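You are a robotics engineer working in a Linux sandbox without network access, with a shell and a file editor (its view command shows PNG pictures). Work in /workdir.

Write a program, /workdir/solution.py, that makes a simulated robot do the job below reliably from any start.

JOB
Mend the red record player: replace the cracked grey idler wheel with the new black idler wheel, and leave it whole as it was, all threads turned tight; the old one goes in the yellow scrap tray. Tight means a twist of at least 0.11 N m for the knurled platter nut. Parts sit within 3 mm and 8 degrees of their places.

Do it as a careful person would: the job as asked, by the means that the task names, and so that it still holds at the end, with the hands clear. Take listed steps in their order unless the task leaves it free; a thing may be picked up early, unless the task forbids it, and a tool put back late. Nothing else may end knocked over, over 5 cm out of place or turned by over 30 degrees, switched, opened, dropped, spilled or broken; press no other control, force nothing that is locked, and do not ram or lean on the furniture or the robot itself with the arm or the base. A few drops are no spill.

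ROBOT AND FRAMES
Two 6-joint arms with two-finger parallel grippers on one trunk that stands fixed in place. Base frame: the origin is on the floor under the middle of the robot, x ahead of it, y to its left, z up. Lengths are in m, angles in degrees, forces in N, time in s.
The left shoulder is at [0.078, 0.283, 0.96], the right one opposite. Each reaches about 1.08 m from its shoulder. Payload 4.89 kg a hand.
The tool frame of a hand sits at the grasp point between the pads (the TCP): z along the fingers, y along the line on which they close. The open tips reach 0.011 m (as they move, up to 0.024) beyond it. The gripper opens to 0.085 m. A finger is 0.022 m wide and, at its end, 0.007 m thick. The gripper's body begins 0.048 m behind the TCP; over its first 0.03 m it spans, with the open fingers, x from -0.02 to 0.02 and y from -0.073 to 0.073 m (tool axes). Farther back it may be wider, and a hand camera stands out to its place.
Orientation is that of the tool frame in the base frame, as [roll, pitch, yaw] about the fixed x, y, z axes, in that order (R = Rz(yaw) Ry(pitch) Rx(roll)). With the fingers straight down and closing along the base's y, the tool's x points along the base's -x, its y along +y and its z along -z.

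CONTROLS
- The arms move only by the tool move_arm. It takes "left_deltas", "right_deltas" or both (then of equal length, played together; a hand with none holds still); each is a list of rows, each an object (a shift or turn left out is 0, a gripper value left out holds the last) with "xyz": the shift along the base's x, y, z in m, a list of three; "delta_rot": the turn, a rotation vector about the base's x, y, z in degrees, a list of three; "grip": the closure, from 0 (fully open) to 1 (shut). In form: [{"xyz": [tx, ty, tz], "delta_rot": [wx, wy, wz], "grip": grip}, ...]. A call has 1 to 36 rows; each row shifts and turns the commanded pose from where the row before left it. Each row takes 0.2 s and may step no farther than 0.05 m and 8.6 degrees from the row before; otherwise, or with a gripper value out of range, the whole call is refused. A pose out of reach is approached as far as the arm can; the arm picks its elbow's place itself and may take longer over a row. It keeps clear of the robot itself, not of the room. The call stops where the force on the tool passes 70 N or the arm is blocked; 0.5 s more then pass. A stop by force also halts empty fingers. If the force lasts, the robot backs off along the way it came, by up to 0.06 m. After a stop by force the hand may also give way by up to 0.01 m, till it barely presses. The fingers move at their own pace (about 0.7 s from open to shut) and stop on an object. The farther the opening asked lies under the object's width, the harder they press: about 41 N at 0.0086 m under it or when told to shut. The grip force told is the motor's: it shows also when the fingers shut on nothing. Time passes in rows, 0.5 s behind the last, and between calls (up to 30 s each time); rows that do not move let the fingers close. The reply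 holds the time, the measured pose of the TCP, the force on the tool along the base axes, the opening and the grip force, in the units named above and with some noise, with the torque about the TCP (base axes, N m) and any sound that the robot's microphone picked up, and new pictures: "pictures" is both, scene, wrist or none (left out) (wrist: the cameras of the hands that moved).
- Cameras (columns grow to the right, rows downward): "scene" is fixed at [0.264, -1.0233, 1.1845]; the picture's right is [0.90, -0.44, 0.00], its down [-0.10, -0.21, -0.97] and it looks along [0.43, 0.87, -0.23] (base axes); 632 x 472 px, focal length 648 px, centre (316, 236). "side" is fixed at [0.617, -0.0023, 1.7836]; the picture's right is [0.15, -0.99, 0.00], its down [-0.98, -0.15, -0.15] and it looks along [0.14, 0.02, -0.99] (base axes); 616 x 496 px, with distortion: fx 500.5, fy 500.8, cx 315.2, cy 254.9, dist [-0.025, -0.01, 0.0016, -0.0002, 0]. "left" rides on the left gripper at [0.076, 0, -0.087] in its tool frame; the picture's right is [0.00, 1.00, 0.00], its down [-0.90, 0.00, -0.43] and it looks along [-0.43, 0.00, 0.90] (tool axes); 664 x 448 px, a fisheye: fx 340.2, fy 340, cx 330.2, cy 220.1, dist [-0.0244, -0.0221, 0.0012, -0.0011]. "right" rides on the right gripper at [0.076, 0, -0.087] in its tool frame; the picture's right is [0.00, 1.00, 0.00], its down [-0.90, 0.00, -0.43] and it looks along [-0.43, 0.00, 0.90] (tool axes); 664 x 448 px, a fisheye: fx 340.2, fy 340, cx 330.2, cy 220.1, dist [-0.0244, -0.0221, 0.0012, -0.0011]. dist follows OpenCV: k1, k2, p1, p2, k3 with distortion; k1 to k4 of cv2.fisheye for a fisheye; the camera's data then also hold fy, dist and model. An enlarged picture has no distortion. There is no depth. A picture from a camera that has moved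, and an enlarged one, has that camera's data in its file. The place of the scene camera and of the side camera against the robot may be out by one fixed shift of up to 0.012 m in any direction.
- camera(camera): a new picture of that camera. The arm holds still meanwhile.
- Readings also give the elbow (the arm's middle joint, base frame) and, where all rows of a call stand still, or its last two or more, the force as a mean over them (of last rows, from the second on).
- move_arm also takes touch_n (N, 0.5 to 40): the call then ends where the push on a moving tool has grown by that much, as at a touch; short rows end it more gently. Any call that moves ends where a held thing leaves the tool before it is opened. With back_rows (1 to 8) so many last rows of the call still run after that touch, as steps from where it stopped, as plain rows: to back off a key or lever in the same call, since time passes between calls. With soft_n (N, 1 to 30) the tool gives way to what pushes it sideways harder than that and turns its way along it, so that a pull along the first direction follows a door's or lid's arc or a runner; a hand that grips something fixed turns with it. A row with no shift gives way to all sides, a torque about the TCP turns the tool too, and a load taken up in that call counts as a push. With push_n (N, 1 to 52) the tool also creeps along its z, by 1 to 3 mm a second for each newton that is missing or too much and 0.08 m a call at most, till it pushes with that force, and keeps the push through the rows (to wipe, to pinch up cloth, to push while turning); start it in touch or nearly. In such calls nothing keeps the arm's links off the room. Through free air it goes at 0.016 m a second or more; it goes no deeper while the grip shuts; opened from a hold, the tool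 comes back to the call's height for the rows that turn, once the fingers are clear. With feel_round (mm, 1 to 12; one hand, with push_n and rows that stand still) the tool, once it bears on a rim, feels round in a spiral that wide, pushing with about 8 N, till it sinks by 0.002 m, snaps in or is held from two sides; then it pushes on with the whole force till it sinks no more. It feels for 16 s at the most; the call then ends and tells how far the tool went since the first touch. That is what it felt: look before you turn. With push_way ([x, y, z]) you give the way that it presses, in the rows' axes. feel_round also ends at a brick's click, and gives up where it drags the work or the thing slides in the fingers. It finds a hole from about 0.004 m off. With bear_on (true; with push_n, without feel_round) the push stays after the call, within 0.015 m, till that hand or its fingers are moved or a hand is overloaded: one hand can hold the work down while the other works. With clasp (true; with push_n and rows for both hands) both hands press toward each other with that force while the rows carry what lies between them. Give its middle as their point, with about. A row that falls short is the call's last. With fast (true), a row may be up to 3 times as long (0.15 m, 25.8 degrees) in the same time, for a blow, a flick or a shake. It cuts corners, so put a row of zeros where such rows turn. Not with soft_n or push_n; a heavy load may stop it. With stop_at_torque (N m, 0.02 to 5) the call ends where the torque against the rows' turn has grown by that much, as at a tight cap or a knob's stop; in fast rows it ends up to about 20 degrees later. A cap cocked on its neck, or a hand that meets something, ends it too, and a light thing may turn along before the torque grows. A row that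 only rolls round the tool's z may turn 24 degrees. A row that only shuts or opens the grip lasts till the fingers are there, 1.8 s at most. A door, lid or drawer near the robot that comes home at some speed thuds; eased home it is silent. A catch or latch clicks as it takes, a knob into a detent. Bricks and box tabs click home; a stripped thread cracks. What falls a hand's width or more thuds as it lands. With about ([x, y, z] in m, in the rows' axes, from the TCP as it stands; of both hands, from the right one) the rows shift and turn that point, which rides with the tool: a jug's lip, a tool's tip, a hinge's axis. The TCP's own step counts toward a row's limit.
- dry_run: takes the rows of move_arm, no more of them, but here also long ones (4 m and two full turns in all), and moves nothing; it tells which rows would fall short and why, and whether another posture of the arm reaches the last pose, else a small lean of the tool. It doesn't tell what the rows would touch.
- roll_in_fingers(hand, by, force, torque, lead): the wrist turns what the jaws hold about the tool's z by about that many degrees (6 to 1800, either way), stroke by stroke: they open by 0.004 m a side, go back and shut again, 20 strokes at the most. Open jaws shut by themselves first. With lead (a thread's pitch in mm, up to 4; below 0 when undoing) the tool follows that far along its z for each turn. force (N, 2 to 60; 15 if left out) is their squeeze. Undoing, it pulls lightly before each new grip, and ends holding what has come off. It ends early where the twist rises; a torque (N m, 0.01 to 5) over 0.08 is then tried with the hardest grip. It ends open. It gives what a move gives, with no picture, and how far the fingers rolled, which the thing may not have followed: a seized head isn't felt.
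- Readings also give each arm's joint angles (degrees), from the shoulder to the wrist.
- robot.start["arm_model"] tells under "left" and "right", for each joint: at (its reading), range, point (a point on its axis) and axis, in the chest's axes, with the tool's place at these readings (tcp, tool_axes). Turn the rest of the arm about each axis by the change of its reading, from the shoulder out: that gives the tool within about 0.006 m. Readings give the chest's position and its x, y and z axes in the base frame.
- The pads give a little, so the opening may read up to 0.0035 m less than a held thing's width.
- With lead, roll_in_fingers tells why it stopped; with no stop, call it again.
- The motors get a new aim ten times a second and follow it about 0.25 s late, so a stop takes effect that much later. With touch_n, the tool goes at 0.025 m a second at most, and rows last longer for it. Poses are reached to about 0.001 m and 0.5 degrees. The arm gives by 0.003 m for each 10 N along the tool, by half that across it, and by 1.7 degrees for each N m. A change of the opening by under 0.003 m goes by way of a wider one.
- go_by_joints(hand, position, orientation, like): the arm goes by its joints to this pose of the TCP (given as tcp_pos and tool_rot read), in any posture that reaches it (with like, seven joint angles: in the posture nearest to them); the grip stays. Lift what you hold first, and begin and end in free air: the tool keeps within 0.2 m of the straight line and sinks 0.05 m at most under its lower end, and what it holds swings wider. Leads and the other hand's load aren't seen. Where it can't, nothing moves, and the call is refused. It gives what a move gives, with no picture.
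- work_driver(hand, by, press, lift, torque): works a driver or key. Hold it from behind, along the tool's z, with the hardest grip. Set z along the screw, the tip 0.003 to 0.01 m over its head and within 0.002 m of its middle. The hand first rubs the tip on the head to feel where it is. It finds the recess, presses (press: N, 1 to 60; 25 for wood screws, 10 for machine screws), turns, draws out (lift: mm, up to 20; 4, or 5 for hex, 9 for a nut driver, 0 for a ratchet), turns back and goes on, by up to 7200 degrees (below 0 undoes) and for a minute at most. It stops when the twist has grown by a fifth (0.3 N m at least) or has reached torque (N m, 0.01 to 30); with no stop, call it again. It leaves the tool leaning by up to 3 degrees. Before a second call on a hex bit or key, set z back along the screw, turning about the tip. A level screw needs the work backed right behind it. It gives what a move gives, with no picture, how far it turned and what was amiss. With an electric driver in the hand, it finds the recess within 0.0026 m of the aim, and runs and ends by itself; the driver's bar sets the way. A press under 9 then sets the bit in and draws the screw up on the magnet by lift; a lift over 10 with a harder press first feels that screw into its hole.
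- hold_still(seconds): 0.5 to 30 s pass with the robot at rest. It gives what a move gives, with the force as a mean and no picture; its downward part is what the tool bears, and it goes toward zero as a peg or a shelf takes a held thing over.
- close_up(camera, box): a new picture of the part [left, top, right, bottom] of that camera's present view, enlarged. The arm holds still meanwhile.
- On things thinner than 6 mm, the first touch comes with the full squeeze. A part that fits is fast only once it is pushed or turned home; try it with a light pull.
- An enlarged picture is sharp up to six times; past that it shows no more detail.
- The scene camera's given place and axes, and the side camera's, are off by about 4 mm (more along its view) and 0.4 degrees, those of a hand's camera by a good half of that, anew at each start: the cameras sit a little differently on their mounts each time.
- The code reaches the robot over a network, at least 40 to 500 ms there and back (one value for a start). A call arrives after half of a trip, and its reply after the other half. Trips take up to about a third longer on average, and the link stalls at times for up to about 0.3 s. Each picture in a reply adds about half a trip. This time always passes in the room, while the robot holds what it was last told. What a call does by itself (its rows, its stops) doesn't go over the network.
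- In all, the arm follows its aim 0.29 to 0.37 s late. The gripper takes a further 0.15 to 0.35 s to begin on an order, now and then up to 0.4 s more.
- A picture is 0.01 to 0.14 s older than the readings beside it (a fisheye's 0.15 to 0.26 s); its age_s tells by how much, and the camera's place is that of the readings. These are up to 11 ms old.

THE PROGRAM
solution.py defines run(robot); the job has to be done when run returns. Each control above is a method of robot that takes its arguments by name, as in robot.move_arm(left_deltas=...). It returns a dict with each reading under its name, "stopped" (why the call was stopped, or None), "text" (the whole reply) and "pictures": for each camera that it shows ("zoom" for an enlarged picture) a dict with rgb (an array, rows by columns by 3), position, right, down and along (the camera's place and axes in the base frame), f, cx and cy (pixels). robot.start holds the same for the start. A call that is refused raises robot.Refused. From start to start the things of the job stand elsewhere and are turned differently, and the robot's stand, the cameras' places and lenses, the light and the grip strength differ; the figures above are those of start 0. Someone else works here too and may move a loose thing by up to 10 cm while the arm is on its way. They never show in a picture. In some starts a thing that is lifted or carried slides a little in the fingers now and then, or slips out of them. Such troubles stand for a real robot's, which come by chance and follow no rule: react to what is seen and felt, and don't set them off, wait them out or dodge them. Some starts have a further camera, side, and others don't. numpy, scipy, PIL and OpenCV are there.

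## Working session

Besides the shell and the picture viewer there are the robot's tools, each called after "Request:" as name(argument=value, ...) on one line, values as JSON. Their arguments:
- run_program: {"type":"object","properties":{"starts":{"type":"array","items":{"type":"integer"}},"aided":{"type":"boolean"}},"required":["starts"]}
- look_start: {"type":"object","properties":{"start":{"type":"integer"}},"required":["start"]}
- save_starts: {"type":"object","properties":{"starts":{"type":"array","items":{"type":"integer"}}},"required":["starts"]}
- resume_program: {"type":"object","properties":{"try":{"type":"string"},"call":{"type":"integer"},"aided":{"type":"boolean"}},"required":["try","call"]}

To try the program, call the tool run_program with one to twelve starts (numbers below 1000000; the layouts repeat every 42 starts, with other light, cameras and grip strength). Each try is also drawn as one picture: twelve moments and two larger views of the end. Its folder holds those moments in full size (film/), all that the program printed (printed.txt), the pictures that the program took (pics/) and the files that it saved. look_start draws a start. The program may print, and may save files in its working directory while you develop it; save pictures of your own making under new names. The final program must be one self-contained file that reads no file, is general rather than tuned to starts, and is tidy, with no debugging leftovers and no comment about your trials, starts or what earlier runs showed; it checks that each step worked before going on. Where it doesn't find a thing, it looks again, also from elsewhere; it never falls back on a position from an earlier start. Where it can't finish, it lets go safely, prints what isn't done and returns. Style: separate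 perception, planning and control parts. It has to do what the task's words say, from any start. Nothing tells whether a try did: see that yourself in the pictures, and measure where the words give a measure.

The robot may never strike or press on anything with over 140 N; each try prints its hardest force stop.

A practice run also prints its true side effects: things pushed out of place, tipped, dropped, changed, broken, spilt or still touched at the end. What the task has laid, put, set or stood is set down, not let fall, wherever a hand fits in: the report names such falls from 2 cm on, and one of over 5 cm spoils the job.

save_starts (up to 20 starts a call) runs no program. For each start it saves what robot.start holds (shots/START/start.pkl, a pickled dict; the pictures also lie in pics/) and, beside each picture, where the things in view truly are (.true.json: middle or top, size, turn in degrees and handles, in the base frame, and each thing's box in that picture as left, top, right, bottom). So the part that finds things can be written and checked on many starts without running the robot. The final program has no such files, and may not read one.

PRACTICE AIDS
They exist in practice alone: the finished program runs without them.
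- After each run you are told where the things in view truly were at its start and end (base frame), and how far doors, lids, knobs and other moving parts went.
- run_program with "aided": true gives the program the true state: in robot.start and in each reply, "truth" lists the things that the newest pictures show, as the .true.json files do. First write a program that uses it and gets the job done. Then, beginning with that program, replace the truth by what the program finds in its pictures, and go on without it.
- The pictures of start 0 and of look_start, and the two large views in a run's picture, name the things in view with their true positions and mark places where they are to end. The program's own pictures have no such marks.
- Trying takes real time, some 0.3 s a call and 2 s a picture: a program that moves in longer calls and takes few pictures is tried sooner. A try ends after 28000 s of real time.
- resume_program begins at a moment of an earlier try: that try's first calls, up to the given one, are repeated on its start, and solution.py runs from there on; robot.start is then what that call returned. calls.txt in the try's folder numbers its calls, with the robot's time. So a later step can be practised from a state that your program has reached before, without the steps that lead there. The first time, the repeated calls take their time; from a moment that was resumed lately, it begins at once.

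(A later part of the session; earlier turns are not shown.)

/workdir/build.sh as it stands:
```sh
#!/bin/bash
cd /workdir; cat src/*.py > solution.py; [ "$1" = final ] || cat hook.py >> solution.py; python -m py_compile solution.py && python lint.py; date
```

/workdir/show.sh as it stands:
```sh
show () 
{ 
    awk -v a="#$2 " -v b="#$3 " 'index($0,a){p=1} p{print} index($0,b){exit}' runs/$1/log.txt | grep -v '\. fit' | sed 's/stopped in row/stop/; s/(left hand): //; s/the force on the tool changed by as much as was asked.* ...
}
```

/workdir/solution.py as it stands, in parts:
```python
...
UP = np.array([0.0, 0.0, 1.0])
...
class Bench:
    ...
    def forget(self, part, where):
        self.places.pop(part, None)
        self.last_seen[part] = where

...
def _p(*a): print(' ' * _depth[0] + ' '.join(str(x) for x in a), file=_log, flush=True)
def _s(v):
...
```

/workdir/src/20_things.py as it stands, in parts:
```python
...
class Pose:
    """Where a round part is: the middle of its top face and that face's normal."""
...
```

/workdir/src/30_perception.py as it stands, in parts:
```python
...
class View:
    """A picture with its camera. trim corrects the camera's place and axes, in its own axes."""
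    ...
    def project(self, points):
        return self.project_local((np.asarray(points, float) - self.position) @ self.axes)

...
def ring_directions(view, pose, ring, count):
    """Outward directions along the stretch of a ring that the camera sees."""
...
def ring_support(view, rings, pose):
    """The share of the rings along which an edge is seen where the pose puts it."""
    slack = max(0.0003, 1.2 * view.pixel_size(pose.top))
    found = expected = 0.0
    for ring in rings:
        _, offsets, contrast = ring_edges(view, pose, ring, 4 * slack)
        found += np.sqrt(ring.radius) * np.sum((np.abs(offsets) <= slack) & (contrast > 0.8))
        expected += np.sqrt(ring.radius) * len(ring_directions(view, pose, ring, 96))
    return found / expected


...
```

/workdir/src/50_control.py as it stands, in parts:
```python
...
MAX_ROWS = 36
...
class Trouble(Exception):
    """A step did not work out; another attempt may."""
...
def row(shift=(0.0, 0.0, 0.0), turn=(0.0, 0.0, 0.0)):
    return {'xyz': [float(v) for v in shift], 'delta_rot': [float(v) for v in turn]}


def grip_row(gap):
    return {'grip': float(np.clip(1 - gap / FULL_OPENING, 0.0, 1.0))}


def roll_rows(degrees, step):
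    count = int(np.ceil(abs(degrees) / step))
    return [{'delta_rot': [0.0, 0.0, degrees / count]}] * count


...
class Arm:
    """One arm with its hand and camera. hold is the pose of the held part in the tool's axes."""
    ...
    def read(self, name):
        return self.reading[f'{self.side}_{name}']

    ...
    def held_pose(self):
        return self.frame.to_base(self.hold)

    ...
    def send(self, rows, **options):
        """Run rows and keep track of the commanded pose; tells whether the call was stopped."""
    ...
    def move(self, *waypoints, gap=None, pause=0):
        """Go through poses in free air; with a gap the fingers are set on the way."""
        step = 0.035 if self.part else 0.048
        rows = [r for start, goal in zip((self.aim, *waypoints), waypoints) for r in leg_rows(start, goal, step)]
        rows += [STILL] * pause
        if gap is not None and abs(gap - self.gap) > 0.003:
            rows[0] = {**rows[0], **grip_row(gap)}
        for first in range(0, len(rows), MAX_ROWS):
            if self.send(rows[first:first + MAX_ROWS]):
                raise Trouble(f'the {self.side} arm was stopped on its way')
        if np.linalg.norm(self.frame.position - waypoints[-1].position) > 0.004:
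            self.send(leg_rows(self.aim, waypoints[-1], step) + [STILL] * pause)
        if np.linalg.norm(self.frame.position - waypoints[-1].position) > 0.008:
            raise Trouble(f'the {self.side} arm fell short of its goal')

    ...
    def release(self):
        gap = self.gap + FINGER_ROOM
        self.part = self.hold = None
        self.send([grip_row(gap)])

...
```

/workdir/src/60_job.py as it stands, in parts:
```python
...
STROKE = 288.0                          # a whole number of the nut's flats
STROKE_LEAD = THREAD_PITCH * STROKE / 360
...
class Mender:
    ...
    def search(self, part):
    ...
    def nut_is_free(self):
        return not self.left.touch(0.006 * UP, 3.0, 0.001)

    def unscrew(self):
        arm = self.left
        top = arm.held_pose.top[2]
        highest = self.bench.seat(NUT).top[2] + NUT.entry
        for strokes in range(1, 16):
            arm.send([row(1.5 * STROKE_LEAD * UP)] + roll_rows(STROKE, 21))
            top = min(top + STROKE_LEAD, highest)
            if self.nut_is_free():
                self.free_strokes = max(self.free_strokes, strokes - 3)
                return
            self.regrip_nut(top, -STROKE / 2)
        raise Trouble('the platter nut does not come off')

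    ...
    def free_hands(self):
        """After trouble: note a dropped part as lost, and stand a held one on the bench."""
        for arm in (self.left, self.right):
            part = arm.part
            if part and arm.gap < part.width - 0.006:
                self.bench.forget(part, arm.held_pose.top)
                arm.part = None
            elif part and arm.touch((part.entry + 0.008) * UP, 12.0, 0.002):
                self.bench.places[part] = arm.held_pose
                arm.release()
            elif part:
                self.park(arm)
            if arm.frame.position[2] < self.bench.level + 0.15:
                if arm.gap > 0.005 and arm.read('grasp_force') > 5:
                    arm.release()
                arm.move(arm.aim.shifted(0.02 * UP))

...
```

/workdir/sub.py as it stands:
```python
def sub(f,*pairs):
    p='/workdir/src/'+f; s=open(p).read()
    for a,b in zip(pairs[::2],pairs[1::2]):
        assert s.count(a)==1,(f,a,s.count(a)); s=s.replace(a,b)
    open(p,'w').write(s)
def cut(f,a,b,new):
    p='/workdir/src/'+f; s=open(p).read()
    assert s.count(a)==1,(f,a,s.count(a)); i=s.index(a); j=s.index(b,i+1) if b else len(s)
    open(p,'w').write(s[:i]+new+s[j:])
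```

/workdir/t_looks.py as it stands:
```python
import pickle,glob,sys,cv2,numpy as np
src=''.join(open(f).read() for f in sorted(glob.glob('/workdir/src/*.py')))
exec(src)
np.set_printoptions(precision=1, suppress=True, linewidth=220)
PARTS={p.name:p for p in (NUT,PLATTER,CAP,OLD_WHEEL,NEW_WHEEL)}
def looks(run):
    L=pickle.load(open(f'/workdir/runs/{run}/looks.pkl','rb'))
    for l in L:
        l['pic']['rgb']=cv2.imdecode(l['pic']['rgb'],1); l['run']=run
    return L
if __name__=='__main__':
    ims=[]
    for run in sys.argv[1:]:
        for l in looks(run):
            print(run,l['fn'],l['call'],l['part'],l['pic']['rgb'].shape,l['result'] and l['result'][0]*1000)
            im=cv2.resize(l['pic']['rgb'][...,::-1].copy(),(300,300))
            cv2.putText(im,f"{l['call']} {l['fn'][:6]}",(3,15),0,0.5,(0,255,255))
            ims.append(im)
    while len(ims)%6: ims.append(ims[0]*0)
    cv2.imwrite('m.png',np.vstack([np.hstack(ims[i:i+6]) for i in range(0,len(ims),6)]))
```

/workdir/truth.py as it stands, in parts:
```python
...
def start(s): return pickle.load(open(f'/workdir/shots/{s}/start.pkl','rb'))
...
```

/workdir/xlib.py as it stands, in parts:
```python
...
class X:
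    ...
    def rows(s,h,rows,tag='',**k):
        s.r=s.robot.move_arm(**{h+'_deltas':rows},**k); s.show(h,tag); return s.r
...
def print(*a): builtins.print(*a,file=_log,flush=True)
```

```bash
cd /workdir && . ./show.sh; f(){ grep -v '^ *> \(take\|bring\|pick\|approach\|look_c\)\|= look_\|= follow\|= approach\|= identify\|> identify\|close_up\|> look_at' | sed 's/^ *//' | cut -c1-200; }; show 023_start29 74 92 | f; echo; show 023_start44 75 92 | f; echo; show 023_start31 147 156 | f; echo; show 023_start22 143 151 | f
```

```text
#74 t172 l 2  F[787.3 150.8 856. ] y-144 t1 f [-2.6, 2.3, 1.0] tz 0.0 gap 25.6  
#75 t176 l 15  F[787.3 150.7 857.2] y144 t1 f [-1.8, 3.7, 0.2] tz 0.0 gap 25.6  
#76 t178 l 6 {'touch_n': 3.0} F[787.9 150.1 862.7] y144 t0 f [-0.4, 0.2, -0.4] tz -0.01 gap 25.6  
#77 t179 l 4 {'touch_n': 25.0} F[787.5 150.6 879.2] y144 t0 f [-0.4, -0.4, 0.2] tz 0.0 gap 0.1  
!! TROUBLE the platter nut slipped out of the fingers @call 77
> free_hands
#78 t180 l 2  F[787.6 150.7 878.7] y144 t0 f [-0.4, 0.3, -0.6] tz 0.01 gap 0.1 stop 1 the held thing left the tool
!! TROUBLE the left arm was stopped on its way @call 78
> free_hands
#79 t182 l 2  F[787.3 150.6 899.7] y144 t0 f [0.1, 0.1, -1.0] tz -0.01 gap 0.1  
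> search platter nut
#80 t188 l 28  F[803.7 145.1 936.6] y-20 t0 f [0.2, -0.2, -0.6] tz 0.01 gap 85.0  
#81 camera {'camera': 'left'}
= spot_candidates [P[791.3 147.5 829.6] t0.0, P[703.6 -29.4 747.1] t0.0, P[708.6  28.6 747.1] t0.0]
T record platter [0.788, 0.151, 0.802] [0.784, 0.821]
T knurled platter nut [0.788, 0.151, 0.836] [0.83, 0.843]
= recognise_part P[788.  149.6 843.3] t1.3
#83 t196 l 22  F[787.7 149.  893.2] y-144 t1 f [-0.7, -0.4, -0.7] tz 0.0 gap 39.9  
T record platter [0.788, 0.151, 0.802] [0.784, 0.821]
T knurled platter nut [0.788, 0.151, 0.836] [0.83, 0.843]
#85 t198 l 4  F[787.7 150.2 871.2] y-144 t0 f [0.4, -0.3, 0.6] tz 0.01 gap 39.9  
#86 t200 l 6 {'touch_n': 4.0} F[787.9 149.3 857.2] y-144 t0 f [0.9, -0.8, -0.3] tz -0.02 gap 39.9  
#87 t201 l 2  F[787.  150.4 857.3] y-144 t0 f [-4.2, 3.1, 1.0] tz -0.04 gap 25.3  
> note_post platter nut P[787.9 149.4 842.6] t0.0
> unscrew
#88 t205 l 15  F[788.6 150.1 858.1] y144 t0 f [2.3, 0.4, 0.2] tz -0.3 gap 24.8  
#89 t207 l 6 {'touch_n': 3.0} F[788.6 150.1 858.1] y144 t0 f [1.3, 2.5, 0.3] tz -0.12 gap 24.8 stop 4 F c 
#90 t211 l 14  F[788.4 149.6 858.8] y-144 t0 f [-0.4, 0.8, 0.6] tz 0.0 gap 35.8  
#91 t212 l 2  F[786.7 149.2 856.7] y-144 t0 f [0.0, 0.2, -0.2] tz -0.01 gap 35.8  
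#92 t214 l 2  F[786.2 150.1 856.4] y-144 t0 f [-3.5, 1.6, 1.9] tz -0.02 gap 24.9  

#75 t166 l 15  F[856.1 160.  856.8] y144 t0 f [-2.9, -0.4, -1.2] tz -0.01 gap 24.8  
#76 t168 l 6 {'touch_n': 3.0} F[856.3 160.1 863.1] y144 t0 f [-0.8, -0.5, -1.1] tz 0.01 gap 24.8  
#77 t170 l 4 {'touch_n': 25.0} F[856.5 160.  879.2] y144 t0 f [-1.0, -0.3, -0.1] tz -0.01 gap 24.8  
> park left
> set_down left F[750.   48.  756.6] y44 t0
#78 t172 l 23  F[796.9  97.4 872.1] y88 t0 f [-0.2, -0.3, -1.3] tz 0.07 gap 0.0 stop 12 the held thing left the tool
!! TROUBLE the platter nut slipped out of the fingers @call 78
> free_hands
#79 t174 l 2  F[796.6  96.4 892.5] y88 t0 f [-0.7, 0.4, 0.0] tz 0.0 gap 0.0  
> search platter nut
#80 t178 l 20  F[813.   90.1 937.3] y-24 t0 f [0.3, -0.5, -0.2] tz -0.03 gap 84.8  
#81 camera {'camera': 'left'}
= spot_candidates [P[821.  124.6 829.6] t0.0, P[815.9 -16.3 793.6] t0.0, P[912.4 -27.3 747.1] t0.0]
T knurled platter nut [0.825, 0.124, 0.813] [0.807, 0.82]
= recognise_part P[825.3 124.6 820.8] t2.4
#83 t184 l 15  F[826.5 125.6 870.5] y44 t2 f [0.3, 0.2, -0.1] tz 0.01 gap 40.0  
T record platter [0.855, 0.16, 0.802] [0.784, 0.821]
T knurled platter nut [0.825, 0.124, 0.813] [0.807, 0.82]
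#85 t186 l 4  F[826.4 123.4 848.3] y44 t0 f [0.2, -0.7, 0.5] tz 0.0 gap 40.0  
#86 t187 l 6 {'touch_n': 4.0} F[825.  123.5 833.3] y44 t0 f [-0.5, -0.1, -0.3] tz -0.02 gap 40.0  
#87 t189 l 2  F[825.  123.5 833.5] y44 t0 f [0.0, -0.4, -0.3] tz -0.02 gap 25.3  
> park left
> set_down left F[749.5  47.5 756.2] y44 t0
#88 t193 l 15  F[750.3  47.7 769.1] y44 t0 f [-0.8, 0.4, -0.4] tz 0.01 gap 25.3  
#89 t196 l 12 {'touch_n': 3.0} F[750.4  47.  756.5] y44 t0 f [-0.1, -0.9, 0.1] tz 0.01 gap 25.3 stop 11 F  
#90 t197 l 1  F[750.4  47.  756.5] y44 t0 f [0.0, -0.4, 0.2] tz 0.01 gap 39.2  
#91 t198 l 2  F[749.6  46.8 790.2] y44 t0 f [0.0, -0.3, 0.2] tz 0.0 gap 39.2  
#92 t202 l 14  F[857.4 160.  868. ] y44 t0 f [0.7, 0.0, -0.4] tz -0.03 gap 52.0  

#147 t320 l 2  F[846.9 348.9 777.9] y-2 t0 f [0.6, -0.5, 0.2] tz -0.03 gap 38.2  
> lower_onto_post -2.227 0.0035
#148 t324 l 18  F[829.3 140.6 886. ] y-2 t0 f [-0.8, 0.0, 0.2] tz 0.01 gap 0.0 stop 18 the held thing left the tool
!! TROUBLE the platter slipped out of the fingers @call 148
> free_hands
> put_on platter
> search platter
#149 t327 l 8  F[845.3 134.9 937. ] y-20 t0 f [0.0, 0.6, 0.0] tz 0.0 gap 85.1  
#150 camera {'camera': 'left'}
= spot_candidates [P[834.6 219.8 817.8] t0.0, P[837.6 228.6 771.3] t0.0, P[1013.1   39.8  817.8] t0.0]
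T record platter [0.835, 0.215, 0.805] [0.76, 0.85]
= recognise_part P[833.3 221.1 823.1] t17.5
#152 t331 l 10  F[835.3 234.6 867.9] y-2 t18 f [0.5, 0.6, -0.1] tz -0.03 gap 52.0  
T record platter [0.835, 0.215, 0.805] [0.76, 0.85]
#154 t333 l 4  F[834.4 230.  846.5] y-2 t18 f [0.4, 0.1, 0.1] tz -0.02 gap 52.0  
#155 t336 l 7 {'touch_n': 4.0} F[834.1 224.7 831.9] y-2 t18 f [-0.1, -0.5, 0.3] tz 0.0 gap 52.0  
#156 t338 l 2  F[833.8 224.5 832.1] y-3 t18 f [0.3, 0.1, 0.9] tz -0.02 gap 37.9  

#143 t301 l 12  F[858.8 433.1 812.7] y-67 t0 f [0.1, 0.0, 0.3] tz 0.0 gap 52.2  
!! TROUBLE the platter is not where it was @call 144
> free_hands
#145 t302 l 2  F[857.6 432.7 832.5] y-67 t0 f [-0.5, 0.2, -0.5] tz 0.01 gap 52.2  
> put_on platter
> search platter
#146 t306 l 15  F[874.7 432.9 936.6] y1 t0 f [-0.7, 0.0, -0.2] tz -0.01 gap 84.6  
#147 camera {'camera': 'left'}
= spot_candidates [P[836.8 494.7 771.1] t0.0, P[794.8 190.2 771.1] t0.0]
T record platter [0.84, 0.498, 0.748] [0.73, 0.767]
= recognise_part P[839.3 496.7 768.1] t0.1
#149 t311 l 15  F[839.8 497.2 814.9] y-67 t0 f [-0.2, 0.0, 0.0] tz 0.03 gap 52.3  
T record platter [0.84, 0.498, 0.748] [0.73, 0.767]
#151 t312 l 4  F[839.8 497.  793.9] y-67 t0 f [0.8, 1.0, 0.7] tz 0.0 gap 52.3  
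```

```bash
cd /workdir && . ./show.sh; f(){ grep -v '^ *> \(take\|bring\|pick\|approach\|look_c\)\|= look_\|= follow\|= approach\|= identify\|> identify\|close_up\|> look_at' | sed 's/^ *//' | cut -c1-200; }; show 023_start29 93 97 | f; echo; show 023_start29 176 186 | f; grep -h heard runs/02[123]*/log.txt | grep -o 'heard.*' | sort | uniq -c; echo;  sed -n '/> nip_up/,/= nip_up/p' runs/023_start19/log.txt | cut -c1-100; python - <<'EOF'
import re,glob
for r in sorted(glob.glob('/workdir/runs/02[123]*')):
    big=[]
    for l in open(r+'/log.txt'):
        m=re.search(r'#(\d+) .* f \[([-\d.]+), ([-\d.]+), ([-\d.]+)\] tz ([-\d.]+)',l)
        if m and (max(abs(float(m[i])) for i in (2,3))>9 or abs(float(m[4]))>14 or float(m[5])<-0.22): big.append(m.groups())
    if big: print(r[-12:],big[:4])
EOF
```

```text
#93 t218 l 15  F[786.7 151.1 857.9] y144 t0 f [-0.9, 5.0, 0.1] tz 0.0 gap 26.0  
#94 t220 l 6 {'touch_n': 3.0} F[786.9 149.5 863.8] y144 t0 f [0.4, 0.0, 0.7] tz 0.01 gap 26.0  
#95 t221 l 4 {'touch_n': 25.0} F[787.3 150.5 880. ] y144 t0 f [0.5, 0.9, -0.2] tz -0.02 gap 26.0  
> park left
> set_down left F[738.9 300.  756.4] y3 t0
#96 t228 l 28  F[740.  299.9 769.4] y3 t0 f [-0.5, 0.4, -0.6] tz -0.01 gap 26.0  
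#97 t230 l 12 {'touch_n': 3.0} F[739.4 299.1 757.7] y3 t0 f [-0.1, -0.2, 0.7] tz 0.01 gap 26.0 stop 10 F  

#176 t391 l 17 {'touch_n': 7.7} F[788.7 150.6 832.3] y4 t0 f [-0.1, -0.1, -2.5] tz -0.01 gap 37.9 stop 17 F  
> confirm_seated platter
#177 t392 l 1  F[788.7 150.6 832.4] y4 t0 f [-0.6, -0.1, 0.5] tz 0.02 gap 52.6  
#178 t394 l 4  F[788.2 150.2 866.1] y4 t0 f [0.6, 0.2, -0.2] tz -0.01 gap 52.8  
T record platter [0.787, 0.151, 0.802] [0.784, 0.821]
> start_nut
#180 t398 l 14  F[739.4 299.2 792.5] y4 t0 f [0.5, 0.1, -0.4] tz -0.01 gap 39.5  
T knurled platter nut [0.738, 0.299, 0.736] [0.73, 0.743]
#182 t400 l 4  F[738.5 297.5 771.3] y4 t0 f [-0.1, 0.5, -0.1] tz 0.02 gap 39.5  
#183 t402 l 6 {'touch_n': 4.0} F[738.2 297.  756.4] y4 t0 f [-1.1, -0.3, -0.9] tz -0.01 gap 39.5  
#184 t404 l 2  F[738.2 297.  756.5] y4 t0 f [-0.1, 0.8, 1.6] tz 0.04 gap 26.0  
> lower_onto_post 144 0.01
#185 t411 l 31  F[788.  149.3 866.6] y144 t0 f [0.1, 0.4, 0.4] tz 0.04 gap 26.0  
> check_hold left
     36 heard: pop
     36 heard: snap

 > nip_up 0.8345
  #200 t501 l 1  F[844.4 174.7 848.2] y13 t0 f [-0.4, -0.9, 0.0] tz 0.13 gap 26.0  
  #201 t502 l 1  F[844.4 174.8 848.2] y12 t0 f [-0.2, 0.1, -0.3] tz 0.14 gap 26.0  
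  #202 t503 l 1  F[844.4 174.8 848.2] y10 t0 f [0.5, -0.1, 0.2] tz 0.15 gap 26.0  
  #203 t504 l 1  F[844.4 174.8 848.2] y9 t0 f [-0.2, 1.3, -0.8] tz 0.18 gap 26.0  
  #204 t506 l 1  F[844.4 174.8 848.2] y8 t0 f [0.2, 1.0, 0.5] tz 0.16 gap 26.0  
  #205 t507 l 1  F[844.4 174.8 848.2] y6 t0 f [-0.5, -0.2, -0.4] tz 0.21 gap 26.0  
  #206 t508 l 1  F[844.4 174.9 848.2] y5 t0 f [-0.4, -0.7, 0.2] tz 0.19 gap 26.0  
  #207 t509 l 1  F[844.4 174.9 848.2] y3 t0 f [1.3, -0.1, -0.7] tz 0.19 gap 26.0  
  #208 t510 l 1  F[844.4 174.9 848.2] y2 t0 f [-0.3, 0.1, 0.1] tz 0.2 gap 26.0  
  #209 t511 l 1  F[844.4 174.9 848.2] y-0 t0 f [0.1, 0.4, -0.4] tz 0.17 gap 26.0  
  #210 t513 l 1  F[844.4 174.9 848.2] y-1 t0 f [0.5, 0.3, -0.2] tz 0.25 gap 26.0  
  #211 t514 l 1  F[844.4 175.  848.1] y-3 t0 f [0.5, 0.3, -0.3] tz 0.26 gap 26.0  
  #212 t515 l 1  F[844.4 175.  848.1] y-5 t0 f [0.1, -0.2, -0.7] tz 0.21 gap 26.0  
  #213 t516 l 1  F[844.3 175.  848.1] y-6 t0 f [0.3, 0.3, 0.4] tz 0.17 gap 25.7  
  #214 t517 l 1  F[844.3 175.1 848.1] y-8 t0 f [-0.4, 0.4, -0.1] tz 0.16 gap 25.7  
  #215 t519 l 1  F[844.3 175.1 848.1] y-9 t0 f [0.1, 0.4, -0.4] tz 0.13 gap 25.7  
  #216 t520 l 1  F[844.2 175.2 848.1] y-11 t0 f [0.3, 0.3, -0.1] tz 0.11 gap 25.7  
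  #217 t521 l 1  F[844.2 175.2 848.1] y-12 t0 f [-0.3, -0.2, 0.3] tz 0.02 gap 25.2  
  #218 t522 l 1  F[844.2 175.2 848.2] y-14 t0 f [-0.6, 1.2, 0.2] tz 0.04 gap 25.2  
  #219 t523 l 1  F[844.2 175.2 848.2] y-15 t0 f [0.2, -0.1, -0.7] tz 0.13 gap 24.8  
  #220 t525 l 1  F[844.5 175.1 848.2] y-16 t0 f [-3.0, 1.9, -0.3] tz 0.18 gap 24.8  
  #221 t526 l 1  F[844.5 175.2 848.2] y-18 t0 f [-0.8, 0.4, 0.6] tz 0.36 gap 24.8  
 = nip_up True
s/021_start0 [('139', '-4.6', '4.0', '22.4', '-0.01')]
s/022_start1 [('189', '0.2', '9.2', '0.5', '0.01')]
/022_start14 [('45', '5.6', '-9.2', '-2.4', '0.0')]
/023_start20 [('163', '-9.9', '3.5', '4.1', '0.02'), ('164', '-9.4', '2.4', '3.4', '-0.02')]
/023_start24 [('60', '-4.0', '9.2', '0.6', '-0.01')]
/023_start29 [('40', '-2.8', '9.2', '-0.6', '-0.03'), ('88', '2.3', '0.4', '0.2', '-0.3')]
```

```bash
cd /workdir && cat > e.py <<'EOF'
exec(open('/workdir/sub.py').read())
sub('60_job.py',
"""        for strokes in range(1, 16):
            arm.send([row(1.5 * STROKE_LEAD * UP)] + roll_rows(STROKE, 21))
""","""        if top > highest - 0.003 and self.nut_is_free():
            return
        for strokes in range(1, 16):
            arm.send([row(1.5 * STROKE_LEAD * UP)] + roll_rows(STROKE, 21))
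""")
sub('50_control.py',
"""        for first in range(0, len(rows), MAX_ROWS):
            if self.send(rows[first:first + MAX_ROWS]):
                raise Trouble(f'the {self.side} arm was stopped on its way')
""","""        for first in range(0, len(rows), MAX_ROWS):
            if self.send(rows[first:first + MAX_ROWS]):
                raise Trouble(f'the {self.side} arm was stopped on its way')
""")
sub('60_job.py',
"""                self.bench.forget(part, arm.held_pose.top)
                arm.part = None
""","""                self.bench.forget(part, arm.held_pose.top)
                arm.release()
""")
EOF
python e.py
cat > inject.py <<'EOF'


# ---- practice only: let parts go in mid-carry ----
_rng = [None]; _seen = {}
_send0 = Arm.send
def _send(self, rows, **o):
    if _rng[0] is None: _rng[0] = np.random.default_rng(int(abs(self.robot.start['left_contact_force'][0] * 1e3 + self.robot.start['pictures']['left']['rgb'].sum())) + SEED)
    r = _rng[0]
    if self.part and not o and len(rows) >= 7 and sum(np.linalg.norm(x.get('xyz', 0)) for x in rows) > 0.06 and _seen.get(self.part.name, 0) < LIMIT.get(self.part.name, 0) and r.random() < P_DROP:
        _seen[self.part.name] = _seen.get(self.part.name, 0) + 1
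        k = int(r.integers(1, len(rows) - 4)); rows = [dict(x) for x in rows[:k + 3]]
        rows[k].update(grip_row(self.part.width + 0.012))
        part = self.part; self.part = None; _send0(self, rows); self.part = part
        _p('INJECT', part.name, _s(self.held_pose))
        if 1:
            t = self.robot.camera(camera='scene').get('truth') or []
            for x in t:
                if x['name'].endswith({'platter': 'record platter', 'platter nut': 'nut', 'idler cap': 'cap'}.get(part.name, part.name)): _p('   LANDED', x['name'], x.get('centre'), x.get('foot_top_z'))
        return _send0(self, [grip_row(0.0)])
    return _send0(self, rows, **o)
Arm.send = _send
EOF
cat > inj.sh <<'EOF'
#!/bin/bash
# inj.sh seed p nut platter cap old new
cd /workdir; ./build.sh; echo "SEED=$1; P_DROP=$2; LIMIT={'platter nut':$3,'platter':$4,'idler cap':$5,'grey idler wheel':$6,'black idler wheel':$7}" >> solution.py; cat inject.py >> solution.py; python -m py_compile solution.py
EOF
chmod +x inj.sh; ./inj.sh 1 0.55 2 1 2 1 2
```

```text
unused: ['wrap'] long lines: [] lines 1353
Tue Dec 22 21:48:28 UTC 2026
```

Request:
run_program(starts=[42,43,45,46,47,48,49,50], aided=true)

```text
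start 42: the program ran to its end; ended at 517 s after 238 calls; force stops 0; side effects: none; picture: runs/024_start42/film.png
truly, at the start (base frame, m): red record player middle [0.819, 0.198, 0.78], turned -48.0 degrees; black idler wheel middle [0.94, -0.222, 0.734], turned -83.0 degrees; record platter middle [0.798, 0.222, 0.802], turned -48.0 degrees; knurled platter nut middle [0.798, 0.222, 0.828], turned -48.0 degrees; player scrap top [0.696, -0.094, 0.734], turned -92.0 degrees; yellow scrap tray middle [0.696, -0.094, 0.744], turned -92.0 degrees; new spares board middle [0.841, -0.071, 0.734], turned -88.0 degrees
truly, at the end (base frame, m): red record player middle [0.819, 0.198, 0.78], turned -48.0 degrees; black idler wheel middle [0.795, 0.163, 0.787], turned -79.0 degrees; record platter middle [0.797, 0.222, 0.802], turned -46.0 degrees; knurled platter nut middle [0.798, 0.222, 0.827], turned 146.0 degrees; cracked grey idler wheel middle [0.696, -0.095, 0.738], turned -129.0 degrees; player scrap top [0.696, -0.094, 0.734], turned -92.0 degrees
Stopped: the fingers did not shut on the platter nut. Not done: turn the platter nut tight.

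start 43: the program ran to its end; ended at 289 s after 141 calls; force stops 0; side effects: none; picture: runs/024_start43/film.png
truly, at the start (base frame, m): red record player middle [0.843, 0.26, 0.78], turned -122.0 degrees; black idler wheel middle [1.005, -0.012, 0.743], turned 112.0 degrees; record platter middle [0.86, 0.287, 0.802], turned -122.0 degrees; knurled platter nut middle [0.86, 0.287, 0.828], turned -122.0 degrees; player scrap top [0.768, -0.034, 0.734], turned -86.0 degrees; yellow scrap tray middle [0.768, -0.034, 0.744], turned -86.0 degrees
truly, at the end (base frame, m): red record player middle [0.843, 0.26, 0.78], turned -122.0 degrees; black idler wheel middle [0.75, 0.083, 0.734], turned 124.0 degrees; record platter middle [0.93, 0.492, 0.748], turned -121.0 degrees; white idler cap middle [0.759, 0.296, 0.783], turned -123.0 degrees; knurled platter nut middle [0.737, 0.383, 0.736], turned -147.0 degrees; cracked grey idler wheel middle [0.803, 0.273, 0.787], turned -122.0 degrees; player scrap top [0.768, -0.034, 0.734], turned -86.0 degrees
Stopped: the fingers did not shut on the idler cap. Not done: take off the idler cap; lay the grey idler wheel in the scrap tray; put on the black idler wheel; press on the idler cap; put on the platter; start the platter nut on its thread; turn the platter nut tight.

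start 45: the program ran to its end; ended at 846 s after 493 calls; force stops 0; side effects: player worn was dropped, not set down; picture: runs/024_start45/film.png
truly, at the start (base frame, m): red record player middle [0.761, 0.161, 0.78], turned -91.0 degrees; black idler wheel middle [0.931, -0.001, 0.734], turned -121.0 degrees; record platter middle [0.761, 0.193, 0.802], turned -91.0 degrees; knurled platter nut middle [0.761, 0.193, 0.828], turned -91.0 degrees; player scrap top [0.731, -0.072, 0.734], turned -106.0 degrees; yellow scrap tray middle [0.731, -0.072, 0.744], turned -106.0 degrees
truly, at the end (base frame, m): red record player middle [0.761, 0.161, 0.78], turned -91.0 degrees; black idler wheel middle [0.846, -0.036, 0.734], turned -145.0 degrees; record platter middle [0.871, 0.408, 0.748], turned -91.0 degrees; knurled platter nut middle [0.762, 0.348, 0.736], turned -93.0 degrees; cracked grey idler wheel middle [0.767, 0.013, 0.752], turned 173.0 degrees; player scrap top [0.731, -0.073, 0.734], turned -106.0 degrees
Stopped: the grey idler wheel is not in sight. Not done: lay the grey idler wheel in the scrap tray; put on the black idler wheel; press on the idler cap; put on the platter; start the platter nut on its thread; turn the platter nut tight.

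start 46: the program ran to its end; ended at 527 s after 278 calls; force stops 0; side effects: none; picture: runs/024_start46/film.png
truly, at the start (base frame, m): red record player middle [0.891, 0.138, 0.78], turned -78.0 degrees; black idler wheel middle [0.9, -0.249, 0.743], turned 135.0 degrees; record platter middle [0.885, 0.169, 0.802], turned -78.0 degrees; knurled platter nut middle [0.885, 0.169, 0.828], turned -78.0 degrees; player scrap top [0.756, -0.15, 0.734], turned -104.0 degrees; yellow scrap tray middle [0.756, -0.15, 0.744], turned -104.0 degrees
truly, at the end (base frame, m): red record player middle [0.891, 0.138, 0.78], turned -78.0 degrees; black idler wheel middle [0.853, 0.12, 0.787], turned 146.0 degrees; record platter middle [0.833, 0.371, 0.748], turned -78.0 degrees; white idler cap middle [0.749, 0.072, 0.735], turned -70.0 degrees; knurled platter nut middle [0.739, 0.133, 0.736], turned -62.0 degrees; cracked grey idler wheel middle [0.76, -0.154, 0.738], turned -135.0 degrees; player scrap top [0.756, -0.15, 0.734], turned -104.0 degrees; yellow scrap tray middle [0.756, -0.15, 0.744], turned -104.0 degrees
Stopped: the black idler wheel is not seen on its seat. Not done: put on the black idler wheel; press on the idler cap; put on the platter; start the platter nut on its thread; turn the platter nut tight.

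start 47: the program ran to its end; ended at 563 s after 293 calls; force stops 0; side effects: none; picture: runs/024_start47/film.png
truly, at the start (base frame, m): red record player middle [0.818, 0.167, 0.78], turned -80.0 degrees; black idler wheel middle [0.956, -0.163, 0.742], turned -101.0 degrees; record platter middle [0.812, 0.199, 0.802], turned -80.0 degrees; knurled platter nut middle [0.812, 0.199, 0.828], turned -80.0 degrees; player scrap top [0.732, -0.154, 0.734], turned -111.0 degrees; yellow scrap tray middle [0.732, -0.154, 0.744], turned -111.0 degrees
truly, at the end (base frame, m): red record player middle [0.818, 0.167, 0.78], turned -80.0 degrees; black idler wheel middle [0.779, 0.151, 0.787], turned -83.0 degrees; record platter middle [0.813, 0.199, 0.802], turned -78.0 degrees; knurled platter nut middle [0.805, 0.228, 0.817], turned 39.0 degrees; cracked grey idler wheel middle [0.733, -0.156, 0.738], turned 5.0 degrees; player scrap top [0.732, -0.154, 0.734], turned -111.0 degrees; yellow scrap tray middle [0.732, -0.154, 0.744], turned -111.0 degrees
Stopped: the platter nut lies where no hand can take it. Not done: start the platter nut on its thread; turn the platter nut tight.

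start 48: the program ran to its end; ended at 647 s after 327 calls; force stops 0; side effects: none; picture: runs/024_start48/film.png
truly, at the start (base frame, m): red record player middle [0.825, 0.13, 0.78], turned -51.0 degrees; black idler wheel middle [0.837, -0.239, 0.742], turned 81.0 degrees; record platter middle [0.805, 0.155, 0.802], turned -51.0 degrees; knurled platter nut middle [0.805, 0.155, 0.828], turned -51.0 degrees; player scrap top [0.693, -0.197, 0.734], turned -108.0 degrees; yellow scrap tray middle [0.693, -0.197, 0.744], turned -108.0 degrees
truly, at the end (base frame, m): red record player middle [0.825, 0.13, 0.78], turned -51.0 degrees; black idler wheel middle [0.798, 0.097, 0.787], turned 97.0 degrees; record platter middle [0.805, 0.155, 0.802], turned -51.0 degrees; knurled platter nut middle [0.804, 0.155, 0.828], turned -71.0 degrees; cracked grey idler wheel middle [0.693, -0.198, 0.738], turned 152.0 degrees; player scrap top [0.693, -0.197, 0.734], turned -108.0 degrees; yellow scrap tray middle [0.693, -0.197, 0.744], turned -108.0 degrees

start 49: the program ran to its end; ended at 631 s after 323 calls; force stops 0; side effects: none; picture: runs/024_start49/film.png
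truly, at the start (base frame, m): red record player middle [0.851, 0.225, 0.78], turned -110.0 degrees; black idler wheel middle [0.901, -0.147, 0.743], turned 121.0 degrees; record platter middle [0.862, 0.255, 0.802], turned -110.0 degrees; knurled platter nut middle [0.862, 0.255, 0.828], turned -110.0 degrees; player scrap top [0.749, -0.105, 0.734], turned -108.0 degrees; yellow scrap tray middle [0.749, -0.105, 0.744], turned -108.0 degrees
truly, at the end (base frame, m): red record player middle [0.851, 0.225, 0.78], turned -110.0 degrees; black idler wheel middle [0.809, 0.231, 0.787], turned 130.0 degrees; record platter middle [0.861, 0.255, 0.802], turned -109.0 degrees; white idler cap middle [0.808, 0.23, 0.797], turned -109.0 degrees; knurled platter nut middle [0.862, 0.255, 0.828], turned 73.0 degrees; cracked grey idler wheel middle [0.751, -0.108, 0.738], turned -140.0 degrees; player scrap top [0.75, -0.105, 0.734], turned -108.0 degrees

start 50: the program ran to its end; ended at 622 s after 302 calls; force stops 0; side effects: none; picture: runs/024_start50/film.png
truly, at the start (base frame, m): red record player middle [0.839, 0.129, 0.78], turned -54.0 degrees; black idler wheel middle [0.917, -0.126, 0.743], turned -112.0 degrees; record platter middle [0.82, 0.155, 0.802], turned -54.0 degrees; knurled platter nut middle [0.82, 0.155, 0.828], turned -54.0 degrees; player scrap top [0.75, -0.155, 0.734], turned -102.0 degrees; yellow scrap tray middle [0.75, -0.155, 0.744], turned -102.0 degrees
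truly, at the end (base frame, m): red record player middle [0.839, 0.129, 0.78], turned -54.0 degrees; black idler wheel middle [0.811, 0.097, 0.787], turned -105.0 degrees; record platter middle [0.82, 0.155, 0.802], turned -52.0 degrees; knurled platter nut middle [0.82, 0.155, 0.828], turned 161.0 degrees; cracked grey idler wheel middle [0.754, -0.158, 0.738], turned 154.0 degrees; player scrap top [0.75, -0.155, 0.734], turned -102.0 degrees; yellow scrap tray middle [0.75, -0.155, 0.744], turned -102.0 degrees
```

```bash
cd /workdir; for r in runs/024_*; do echo "== $r"; grep 'INJECT\|LANDED\|TROUBLE' $r/log.txt | grep -v 'slipped out' | sed 's/^ *//; s/!! TROUBLE/!/; s/idler //; s/knurled //; s/ t0.0//' | cut -c1-100 | awk '/^INJECT/{printf "%s%s",(n++?"\n":""),$0;next}{printf " | %s",$0}END{print ""}' | cut -c1-420; done
```

```text
== runs/024_start42
INJECT black wheel P[ 827.8 -223.9  757.1] t0.1 | LANDED black wheel [0.901, -0.223, 0.734] [0.73, 0.739]
INJECT platter P[725.9 552.2 875.7] t0.2 | LANDED record platter [0.724, 0.552, 0.748] [0.73, 0.767]
INJECT platter nut P[747.5 276.3 853.7] t0.3 | LANDED platter nut [0.706, 0.322, 0.736] [0.73, 0.743] | ! the fingers did not shut on the platter nut @call 211 | ! the fingers did not shut on the platter nut @call 216 | ! the fingers did not shut on the platter nut @call 221 | ! the fingers did not shut on the platter nut @call 226 | ! the fingers did not shut on the platter nut @call 231 | ! the fingers did not shut
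== runs/024_start43
INJECT cap P[720.5 315.3 816.5] t0.2 | LANDED white cap [0.759, 0.296, 0.783] [0.778, 0.788] | ! the fingers did not shut on the cap @call 111 | ! the fingers did not shut on the cap @call 118 | ! the fingers did not shut on the cap @call 125 | ! the fingers did not shut on the cap @call 132 | ! the fingers did not shut on the cap @call 139
== runs/024_start45
INJECT black wheel P[850.6 -33.2 760.1] t0.1 | LANDED black wheel [0.89, -0.017, 0.734] [0.73, 0.739]
INJECT black wheel P[845.5 -36.5 757.3] t0.1 | LANDED black wheel [0.867, -0.023, 0.734] [0.73, 0.739]
INJECT platter P[870.8 407.6 875.4] t0.1 | LANDED record platter [0.87, 0.405, 0.748] [0.73, 0.767]
INJECT grey wheel P[748.9 -40.4 846.8] t0.4 | LANDED cracked grey wheel [0.767, 0.013, 0.752] [0.727, 0.777] | ! the grey wheel is not in sight @call 219 | ! the grey wheel is not in sight @call 287 | ! the grey wheel is not in sight @call 355 | ! the grey wheel is not in sight @call 423 | ! the grey wheel is not in sight @call 491
== runs/024_start46
INJECT black wheel P[ 872.5 -203.5  776.1] t0.2 | LANDED black wheel [0.896, -0.249, 0.743] [0.73, 0.755]
INJECT platter P[854.4 296.7 876.6] | LANDED record platter [0.855, 0.294, 0.784] [0.73, 0.838]
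INJECT cap P[750.5  71.8 812. ] | LANDED white cap [0.758, 0.076, 0.735] [0.73, 0.74]
INJECT grey wheel P[847.2  93.9 850.4] t0.7 | LANDED cracked grey wheel [0.852, 0.119, 0.798] [0.782, 0.814]
INJECT black wheel P[778.  -29.5 847.4] t0.1 | LANDED black wheel [0.774, -0.035, 0.734] [0.73, 0.739] | ! the black wheel is not seen on its seat @call 209 | ! the black wheel is not seen on its seat @call 226 | ! the black wheel is not seen on its seat @call 243 | ! the black wheel is not seen on its seat @call 259 | ! the black wheel is not seen on its seat @call 276
== runs/024_start47
INJECT cap P[667.6 143.7 796.8] t0.2 | LANDED white cap [0.673, 0.184, 0.735] [0.73, 0.74]
INJECT grey wheel P[ 753.  -147.4  852. ] t4.4 | LANDED cracked grey wheel [0.771, -0.05, 0.739] [0.729, 0.75] | ! the grey wheel is not where it was @call 132
INJECT black wheel P[806.5 -53.8 848.6] t0.2 | LANDED black wheel [0.809, -0.061, 0.734] [0.73, 0.739]
INJECT black wheel P[807.3 -60.4 844.3] t0.4 | LANDED black wheel [0.808, -0.06, 0.734] [0.73, 0.739]
INJECT cap P[676.4 175.3 817.2] t0.3 | LANDED white cap [0.653, 0.181, 0.735] [0.73, 0.74]
INJECT platter P[826.9 257.5 876.5] t0.2 | LANDED record platter [0.845, 0.331, 0.778] [0.721, 0.835]
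INJECT platter nut P[810.2 206.7 852. ] t0.3 | LANDED platter nut [0.805, 0.228, 0.817] [0.801, 0.833] | ! the platter nut lies where no hand can take it @call 260 | ! the platter nut lies where no hand can take it @call 268 | ! the platter nut lies where no hand can take it @call 276 | ! the platter nut lies where no hand can take it @call 284 | ! the platter nut lies where no hand can take it @call 292
== runs/024_start48
INJECT black wheel P[ 820.3 -184.3  762.9] t12.3 | LANDED black wheel [0.835, -0.234, 0.741] [0.729, 0.753]
INJECT black wheel P[ 799.9 -114.1  765.1] t1.1 | LANDED black wheel [0.815, -0.165, 0.734] [0.73, 0.739]
INJECT platter P[726.1 373.5 870.4] t0.2 | LANDED record platter [0.729, 0.371, 0.748] [0.73, 0.767]
INJECT cap P[713.1  25.1 811.7] t0.2 | LANDED white cap [0.72, 0.023, 0.735] [0.73, 0.74]
INJECT grey wheel P[ 697.8 -204.4  794.2] t1.2 | LANDED cracked grey wheel [0.705, -0.209, 0.738] [0.734, 0.743]
INJECT cap P[712.4  25.2 818.1] t0.2 | LANDED white cap [0.713, 0.008, 0.735] [0.73, 0.74]
INJECT platter nut P[767.9 138.8 853.3] t0.3 | LANDED platter nut [0.747, 0.127, 0.813] [0.807, 0.82]
INJECT platter nut P[803.6 155.5 853.1] t0.1 | LANDED platter nut [0.793, 0.154, 0.832] [0.816, 0.847]
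== runs/024_start49
INJECT platter nut P[725.6 296.4 853.9] t0.1 | LANDED platter nut [0.737, 0.294, 0.736] [0.73, 0.743]
INJECT platter nut P[714.3 299.2 770. ] t0.1 | LANDED platter nut [0.716, 0.3, 0.736] [0.73, 0.743] | LANDED brass nut [0.885, 0.34, 0.387] [0.381, 0.394] | LANDED brass nut [0.885, 0.395, 0.387] [0.381, 0.394]
INJECT cap P[725.8 360.1 796.7] t0.2 | LANDED white cap [0.728, 0.36, 0.735] [0.73, 0.74]
INJECT grey wheel P[777.5 -57.6 852.6] t3.7 | LANDED cracked grey wheel [0.787, 0.009, 0.734] [0.73, 0.739]
INJECT black wheel P[857.5 -12.6 848.2] t0.3 | LANDED black wheel [0.858, -0.013, 0.734] [0.73, 0.739]
INJECT black wheel P[856.4 -13.2 847. ] t0.2 | LANDED black wheel [0.856, -0.013, 0.734] [0.73, 0.739]
INJECT cap P[725.7 357.5 798.4] t0.1 | LANDED white cap [0.727, 0.357, 0.735] [0.73, 0.74]
INJECT platter P[896.  354.7 876.2] t0.4 | LANDED record platter [0.911, 0.399, 0.777] [0.729, 0.825]
== runs/024_start50
INJECT black wheel P[821.1 -73.6 794.6] t0.3 | LANDED black wheel [0.869, -0.101, 0.743] [0.739, 0.748]
INJECT platter nut P[730.   96.4 856.7] t0.3 | LANDED platter nut [0.696, 0.07, 0.736] [0.73, 0.743]
INJECT platter P[797.4 200.9 876.7] t0.1 | LANDED record platter [0.82, 0.155, 0.802] [0.784, 0.821]
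INJECT grey wheel P[797.1  15.2 850.4] t2.9 | LANDED cracked grey wheel [0.805, 0.059, 0.782] [0.778, 0.787]
INJECT black wheel P[810.4  90.9 848.2] t0.1 | LANDED black wheel [0.8, 0.054, 0.788] [0.776, 0.799]
INJECT platter nut P[698.3  75.  852.7] t0.1 | LANDED platter nut [0.691, 0.07, 0.736] [0.73, 0.743]
```

```bash
cd /workdir && . ./show.sh; f(){ grep -v '^ *> \(take\|bring\|pick\|approach\|look_c\)\|= look_at\|= approach\|= identify\|> identify\|close_up\|> look_at' | sed 's/^ *//' | cut -c1-170; }; show 024_start42 180 213 | f | grep -v 'l 14  F\| l 2  F' ; echo; show 024_start46 203 210 | f; grep -A4 '#209 ' runs/024_start46/log.txt; echo; show 024_start43 105 112 | f; cat > t_show.py <<'EOF'
from t_looks import *
ims=[]
for a in sys.argv[1:]:
    run,c=a.split(':')
    l=[l for l in looks(run) if l['call']==int(c)][-1]
    v=View(l['pic'],l['trim']); im=l['pic']['rgb'][...,::-1].copy()
    for p,col in ((l['expected'],(255,0,0)),(l['result'],(0,0,255))):
        if p is None: continue
        p=Pose(*p)
        for r in PARTS[l['part']].rings:
            for q in v.project(p.top-r.depth*p.axis+r.radius*ring_directions(v,p,r,24)): cv2.circle(im,tuple(np.round(q).astype(int)),3,col,-1)
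    im=cv2.resize(im,(440,440),interpolation=cv2.INTER_AREA); cv2.putText(im,a,(3,15),0,0.5,(0,255,255)); ims.append(im)
n=min(4,len(ims))
while len(ims)%n: ims.append(ims[0]*0)
cv2.imwrite('m.png',np.vstack([np.hstack(ims[i:i+n]) for i in range(0,len(ims),n)]))
EOF
python t_show.py 024_start46:209 024_start46:226 024_start43:108 024_start47:260
```

```text
#180 t399 l 4  F[797.7 224.7 868.2] y43 t0 f [-0.1, 0.5, -0.2] tz -0.01 gap 52.7  
T record platter [0.797, 0.222, 0.802] [0.784, 0.821]
= follow_part P[797.5 223.3 821.1] t0.8
= look_closely P[797.7 223.4 820.8] t0.0
> start_nut
T knurled platter nut [0.691, 0.336, 0.736] [0.73, 0.743]
= follow_part P[691.3 337.8 741.7] t0.5
= look_closely P[690.9 337.4 742.8] t0.0
#184 t406 l 4  F[690.8 338.1 769.8] y42 t0 f [-0.8, -0.9, -0.2] tz -0.01 gap 39.5  
#185 t408 l 6 {'touch_n': 4.0} F[691.5 337.1 756.9] y42 t0 f [-1.0, -0.1, 0.0] tz -0.04 gap 39.5  
> lower_onto_post 144 0.01
#187 t414 l 16  F[747.5 276.6 868. ] y97 t0 f [0.9, 1.0, 0.1] tz 0.03 gap 38.3  
INJECT platter nut P[747.5 276.3 853.7] t0.3
#188 camera {'camera': 'scene'}
LANDED knurled platter nut [0.706, 0.322, 0.736] [0.73, 0.743]
#189 t416 l 1  F[747.5 276.7 868. ] y96 t0 f [0.0, 0.4, -0.1] tz -0.01 gap 0.0  
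!! TROUBLE the platter nut slipped out of the fingers @call 189
> free_hands
#190 t418 l 1  F[747.5 276.7 868. ] y96 t0 f [0.2, -0.3, -0.4] tz -0.01 gap 13.9  
> start_nut
> search platter nut
#192 t424 l 20  F[764.9 273.1 936.8] y-12 t0 f [1.0, 0.7, -0.8] tz -0.01 gap 84.8  
#193 camera {'camera': 'left'}
= spot_candidates [P[705.6 322.4 747.3] t0.0, P[816.6  71.4 747.3] t0.0, P[848.6  21.4 747.3] t0.0]
T knurled platter nut [0.706, 0.322, 0.736] [0.73, 0.743]
= recognise_part P[706.7 323.7 738.4] t7.6
#195 t430 l 15  F[710.9 329.5 787.1] y-38 t8 f [-0.1, 0.1, -0.7] tz 0.01 gap 39.6  
T knurled platter nut [0.706, 0.322, 0.736] [0.73, 0.743]
= follow_part P[707.1 322.6 738.8] t6.3
= look_closely P[707.1 322.6 738.8] t6.3
#197 t437 l 26  F[707.6 325.6 765.2] y112 t6 f [0.0, -1.0, 0.2] tz 0.0 gap 39.6  
#198 t439 l 6 {'touch_n': 4.0} F[707.9 323.5 754.1] y112 t6 f [0.1, -0.2, 0.7] tz -0.03 gap 39.6 stop 6 F c 
> lower_onto_post 144 0.01
#201 t447 l 18  F[799.4 222.6 870.5] y144 t0 f [-0.2, -0.1, -0.8] tz 0.04 gap 24.7  
> check_hold left
T record platter [0.797, 0.222, 0.802] [0.784, 0.821]
T knurled platter nut [0.798, 0.223, 0.85] [0.842, 0.858]
= find_held_part P[797.7 225.6 849.9] t8.1
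#203 t449 l 5  F[797.2 221.7 867. ] y144 t8 f [0.3, 0.6, -0.6] tz 0.0 gap 24.7  
#204 t452 l 13 {'touch_n': 4.0} F[797.4 222.1 857.2] y144 t8 f [0.9, 0.7, 0.8] tz 0.01 gap 24.7 stop 10 F  
#205 t458 l 24 {'push_n': 5.0, 'stop_at_torque': 0.2} F[796.3 221.  849.1] y-144 t8 f [-3.2, -3.0, 4.8] tz 0.02 gap 24.7  
#207 t461 l 6 {'touch_n': 3.0} F[796.2 221.4 849.2] y-144 t8 f [-2.2, -1.7, 0.1] tz -0.01 gap 24.7 stop 4 F c 
> tighten_nut
#209 t467 l 5  F[798.1 223.6 855.3] y144 t0 f [-0.1, 0.2, -0.1] tz -0.01 gap 35.9  
#211 t470 l 1  F[797.7 223.7 855.5] y144 t1 f [0.4, 0.6, 1.1] tz 0.02 gap 39.7  
!! TROUBLE the fingers did not shut on the platter nut @call 211
> free_hands
> tighten_nut

#203 t396 l 19 {'touch_n': 4.0} F[850.4 117.5 821.9] y11 t0 f [-0.7, -0.3, 1.4] tz 0.01 gap 42.8 stop 6 F c 
#204 t398 l 16 {'touch_n': 4.0} F[850.4 117.5 821.9] y11 t0 f [0.0, -0.5, 0.7] tz -0.03 gap 42.8 stop 3 F c 
#205 t405 l 5 {'push_n': 10.0, 'feel_round': 4.0} F[854.1 120.7 805.5] y11 t0 f [-0.5, 0.3, 1.6] tz 0.01 gap 42.8 stop 5 it sank and bears again, or is held from two side
#206 t406 l 5 {'touch_n': 4.0} F[854.1 120.7 805.5] y11 t0 f [0.3, -0.4, 1.0] tz 0.01 gap 42.8 stop 3 F c 
> confirm_seated black idler wheel
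#207 t408 l 1  F[854.1 120.7 805.5] y11 t0 f [0.7, -0.3, -0.6] tz -0.01 gap 56.8  
#208 t409 l 4  F[853.4 120.2 841.3] y11 t0 f [0.3, -0.4, -0.3] tz -0.01 gap 56.8  
T black idler wheel [0.852, 0.12, 0.787] [0.782, 0.791]
= follow_part P[853.3 119.7 790.8] t0.8
= look_closely P[853.3 119.7 790.7] t0.0
!! TROUBLE the black idler wheel is not seen on its seat @call 209
> free_hands
#210 t410 l 2  F[853.6 121.1 861. ] y11 t0 f [-0.3, -0.3, -0.4] tz -0.04 gap 56.8  
   #209 close_up {'camera': 'left', 'box': [244, 150, 403, 309]}
      T black idler wheel [0.852, 0.12, 0.787] [0.782, 0.791]
    . fit P[853.3 119.7 790.8] t0.8 support 0.96
   = follow_part P[853.3 119.7 790.8] t0.8
  = look_closely P[853.3 119.7 790.7] t0.0

= recognise_part P[728.1 255.5 819.8] t7.7
#106 t237 l 9  F[726.8 262.8 872.1] y-31 t8 f [-0.2, -0.5, -0.1] tz -0.01 gap 29.4  
= follow_part P[725.  257.1 817.5] t3.4
= look_closely P[725.  257.1 817.5] t0.0
#108 t239 l 4  F[725.2 257.  846.2] y-32 t0 f [0.0, 0.3, -0.8] tz 0.0 gap 29.4  
#109 t241 l 5 {'touch_n': 4.0} F[724.6 257.1 833.5] y-32 t0 f [0.6, 0.1, 0.6] tz 0.0 gap 29.4  
#110 t243 l 2  F[724.3 257.  833.7] y-32 t0 f [-1.1, 0.2, -0.3] tz 0.04 gap 0.0  
#111 t244 l 1  F[724.4 257.  833.8] y-32 t0 f [-0.8, 0.5, 1.0] tz 0.01 gap 30.2  
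!! TROUBLE the fingers did not shut on the idler cap @call 111
> free_hands
#112 t245 l 2  F[724.2 257.2 853.8] y-32 t0 f [-0.2, -0.1, -0.5] tz 0.0 gap 30.2  Traceback (most recent call last):
  File "/workdir/t_show.py", line 5, in <module>
    l=[l for l in looks(run) if l['call']==int(c)][-1]
      ~~~~~~~~~~~~~~~~~~~~~~~~~~~~~~~~~~~~~~~~~~~~^^^^
IndexError: list index out of range
```

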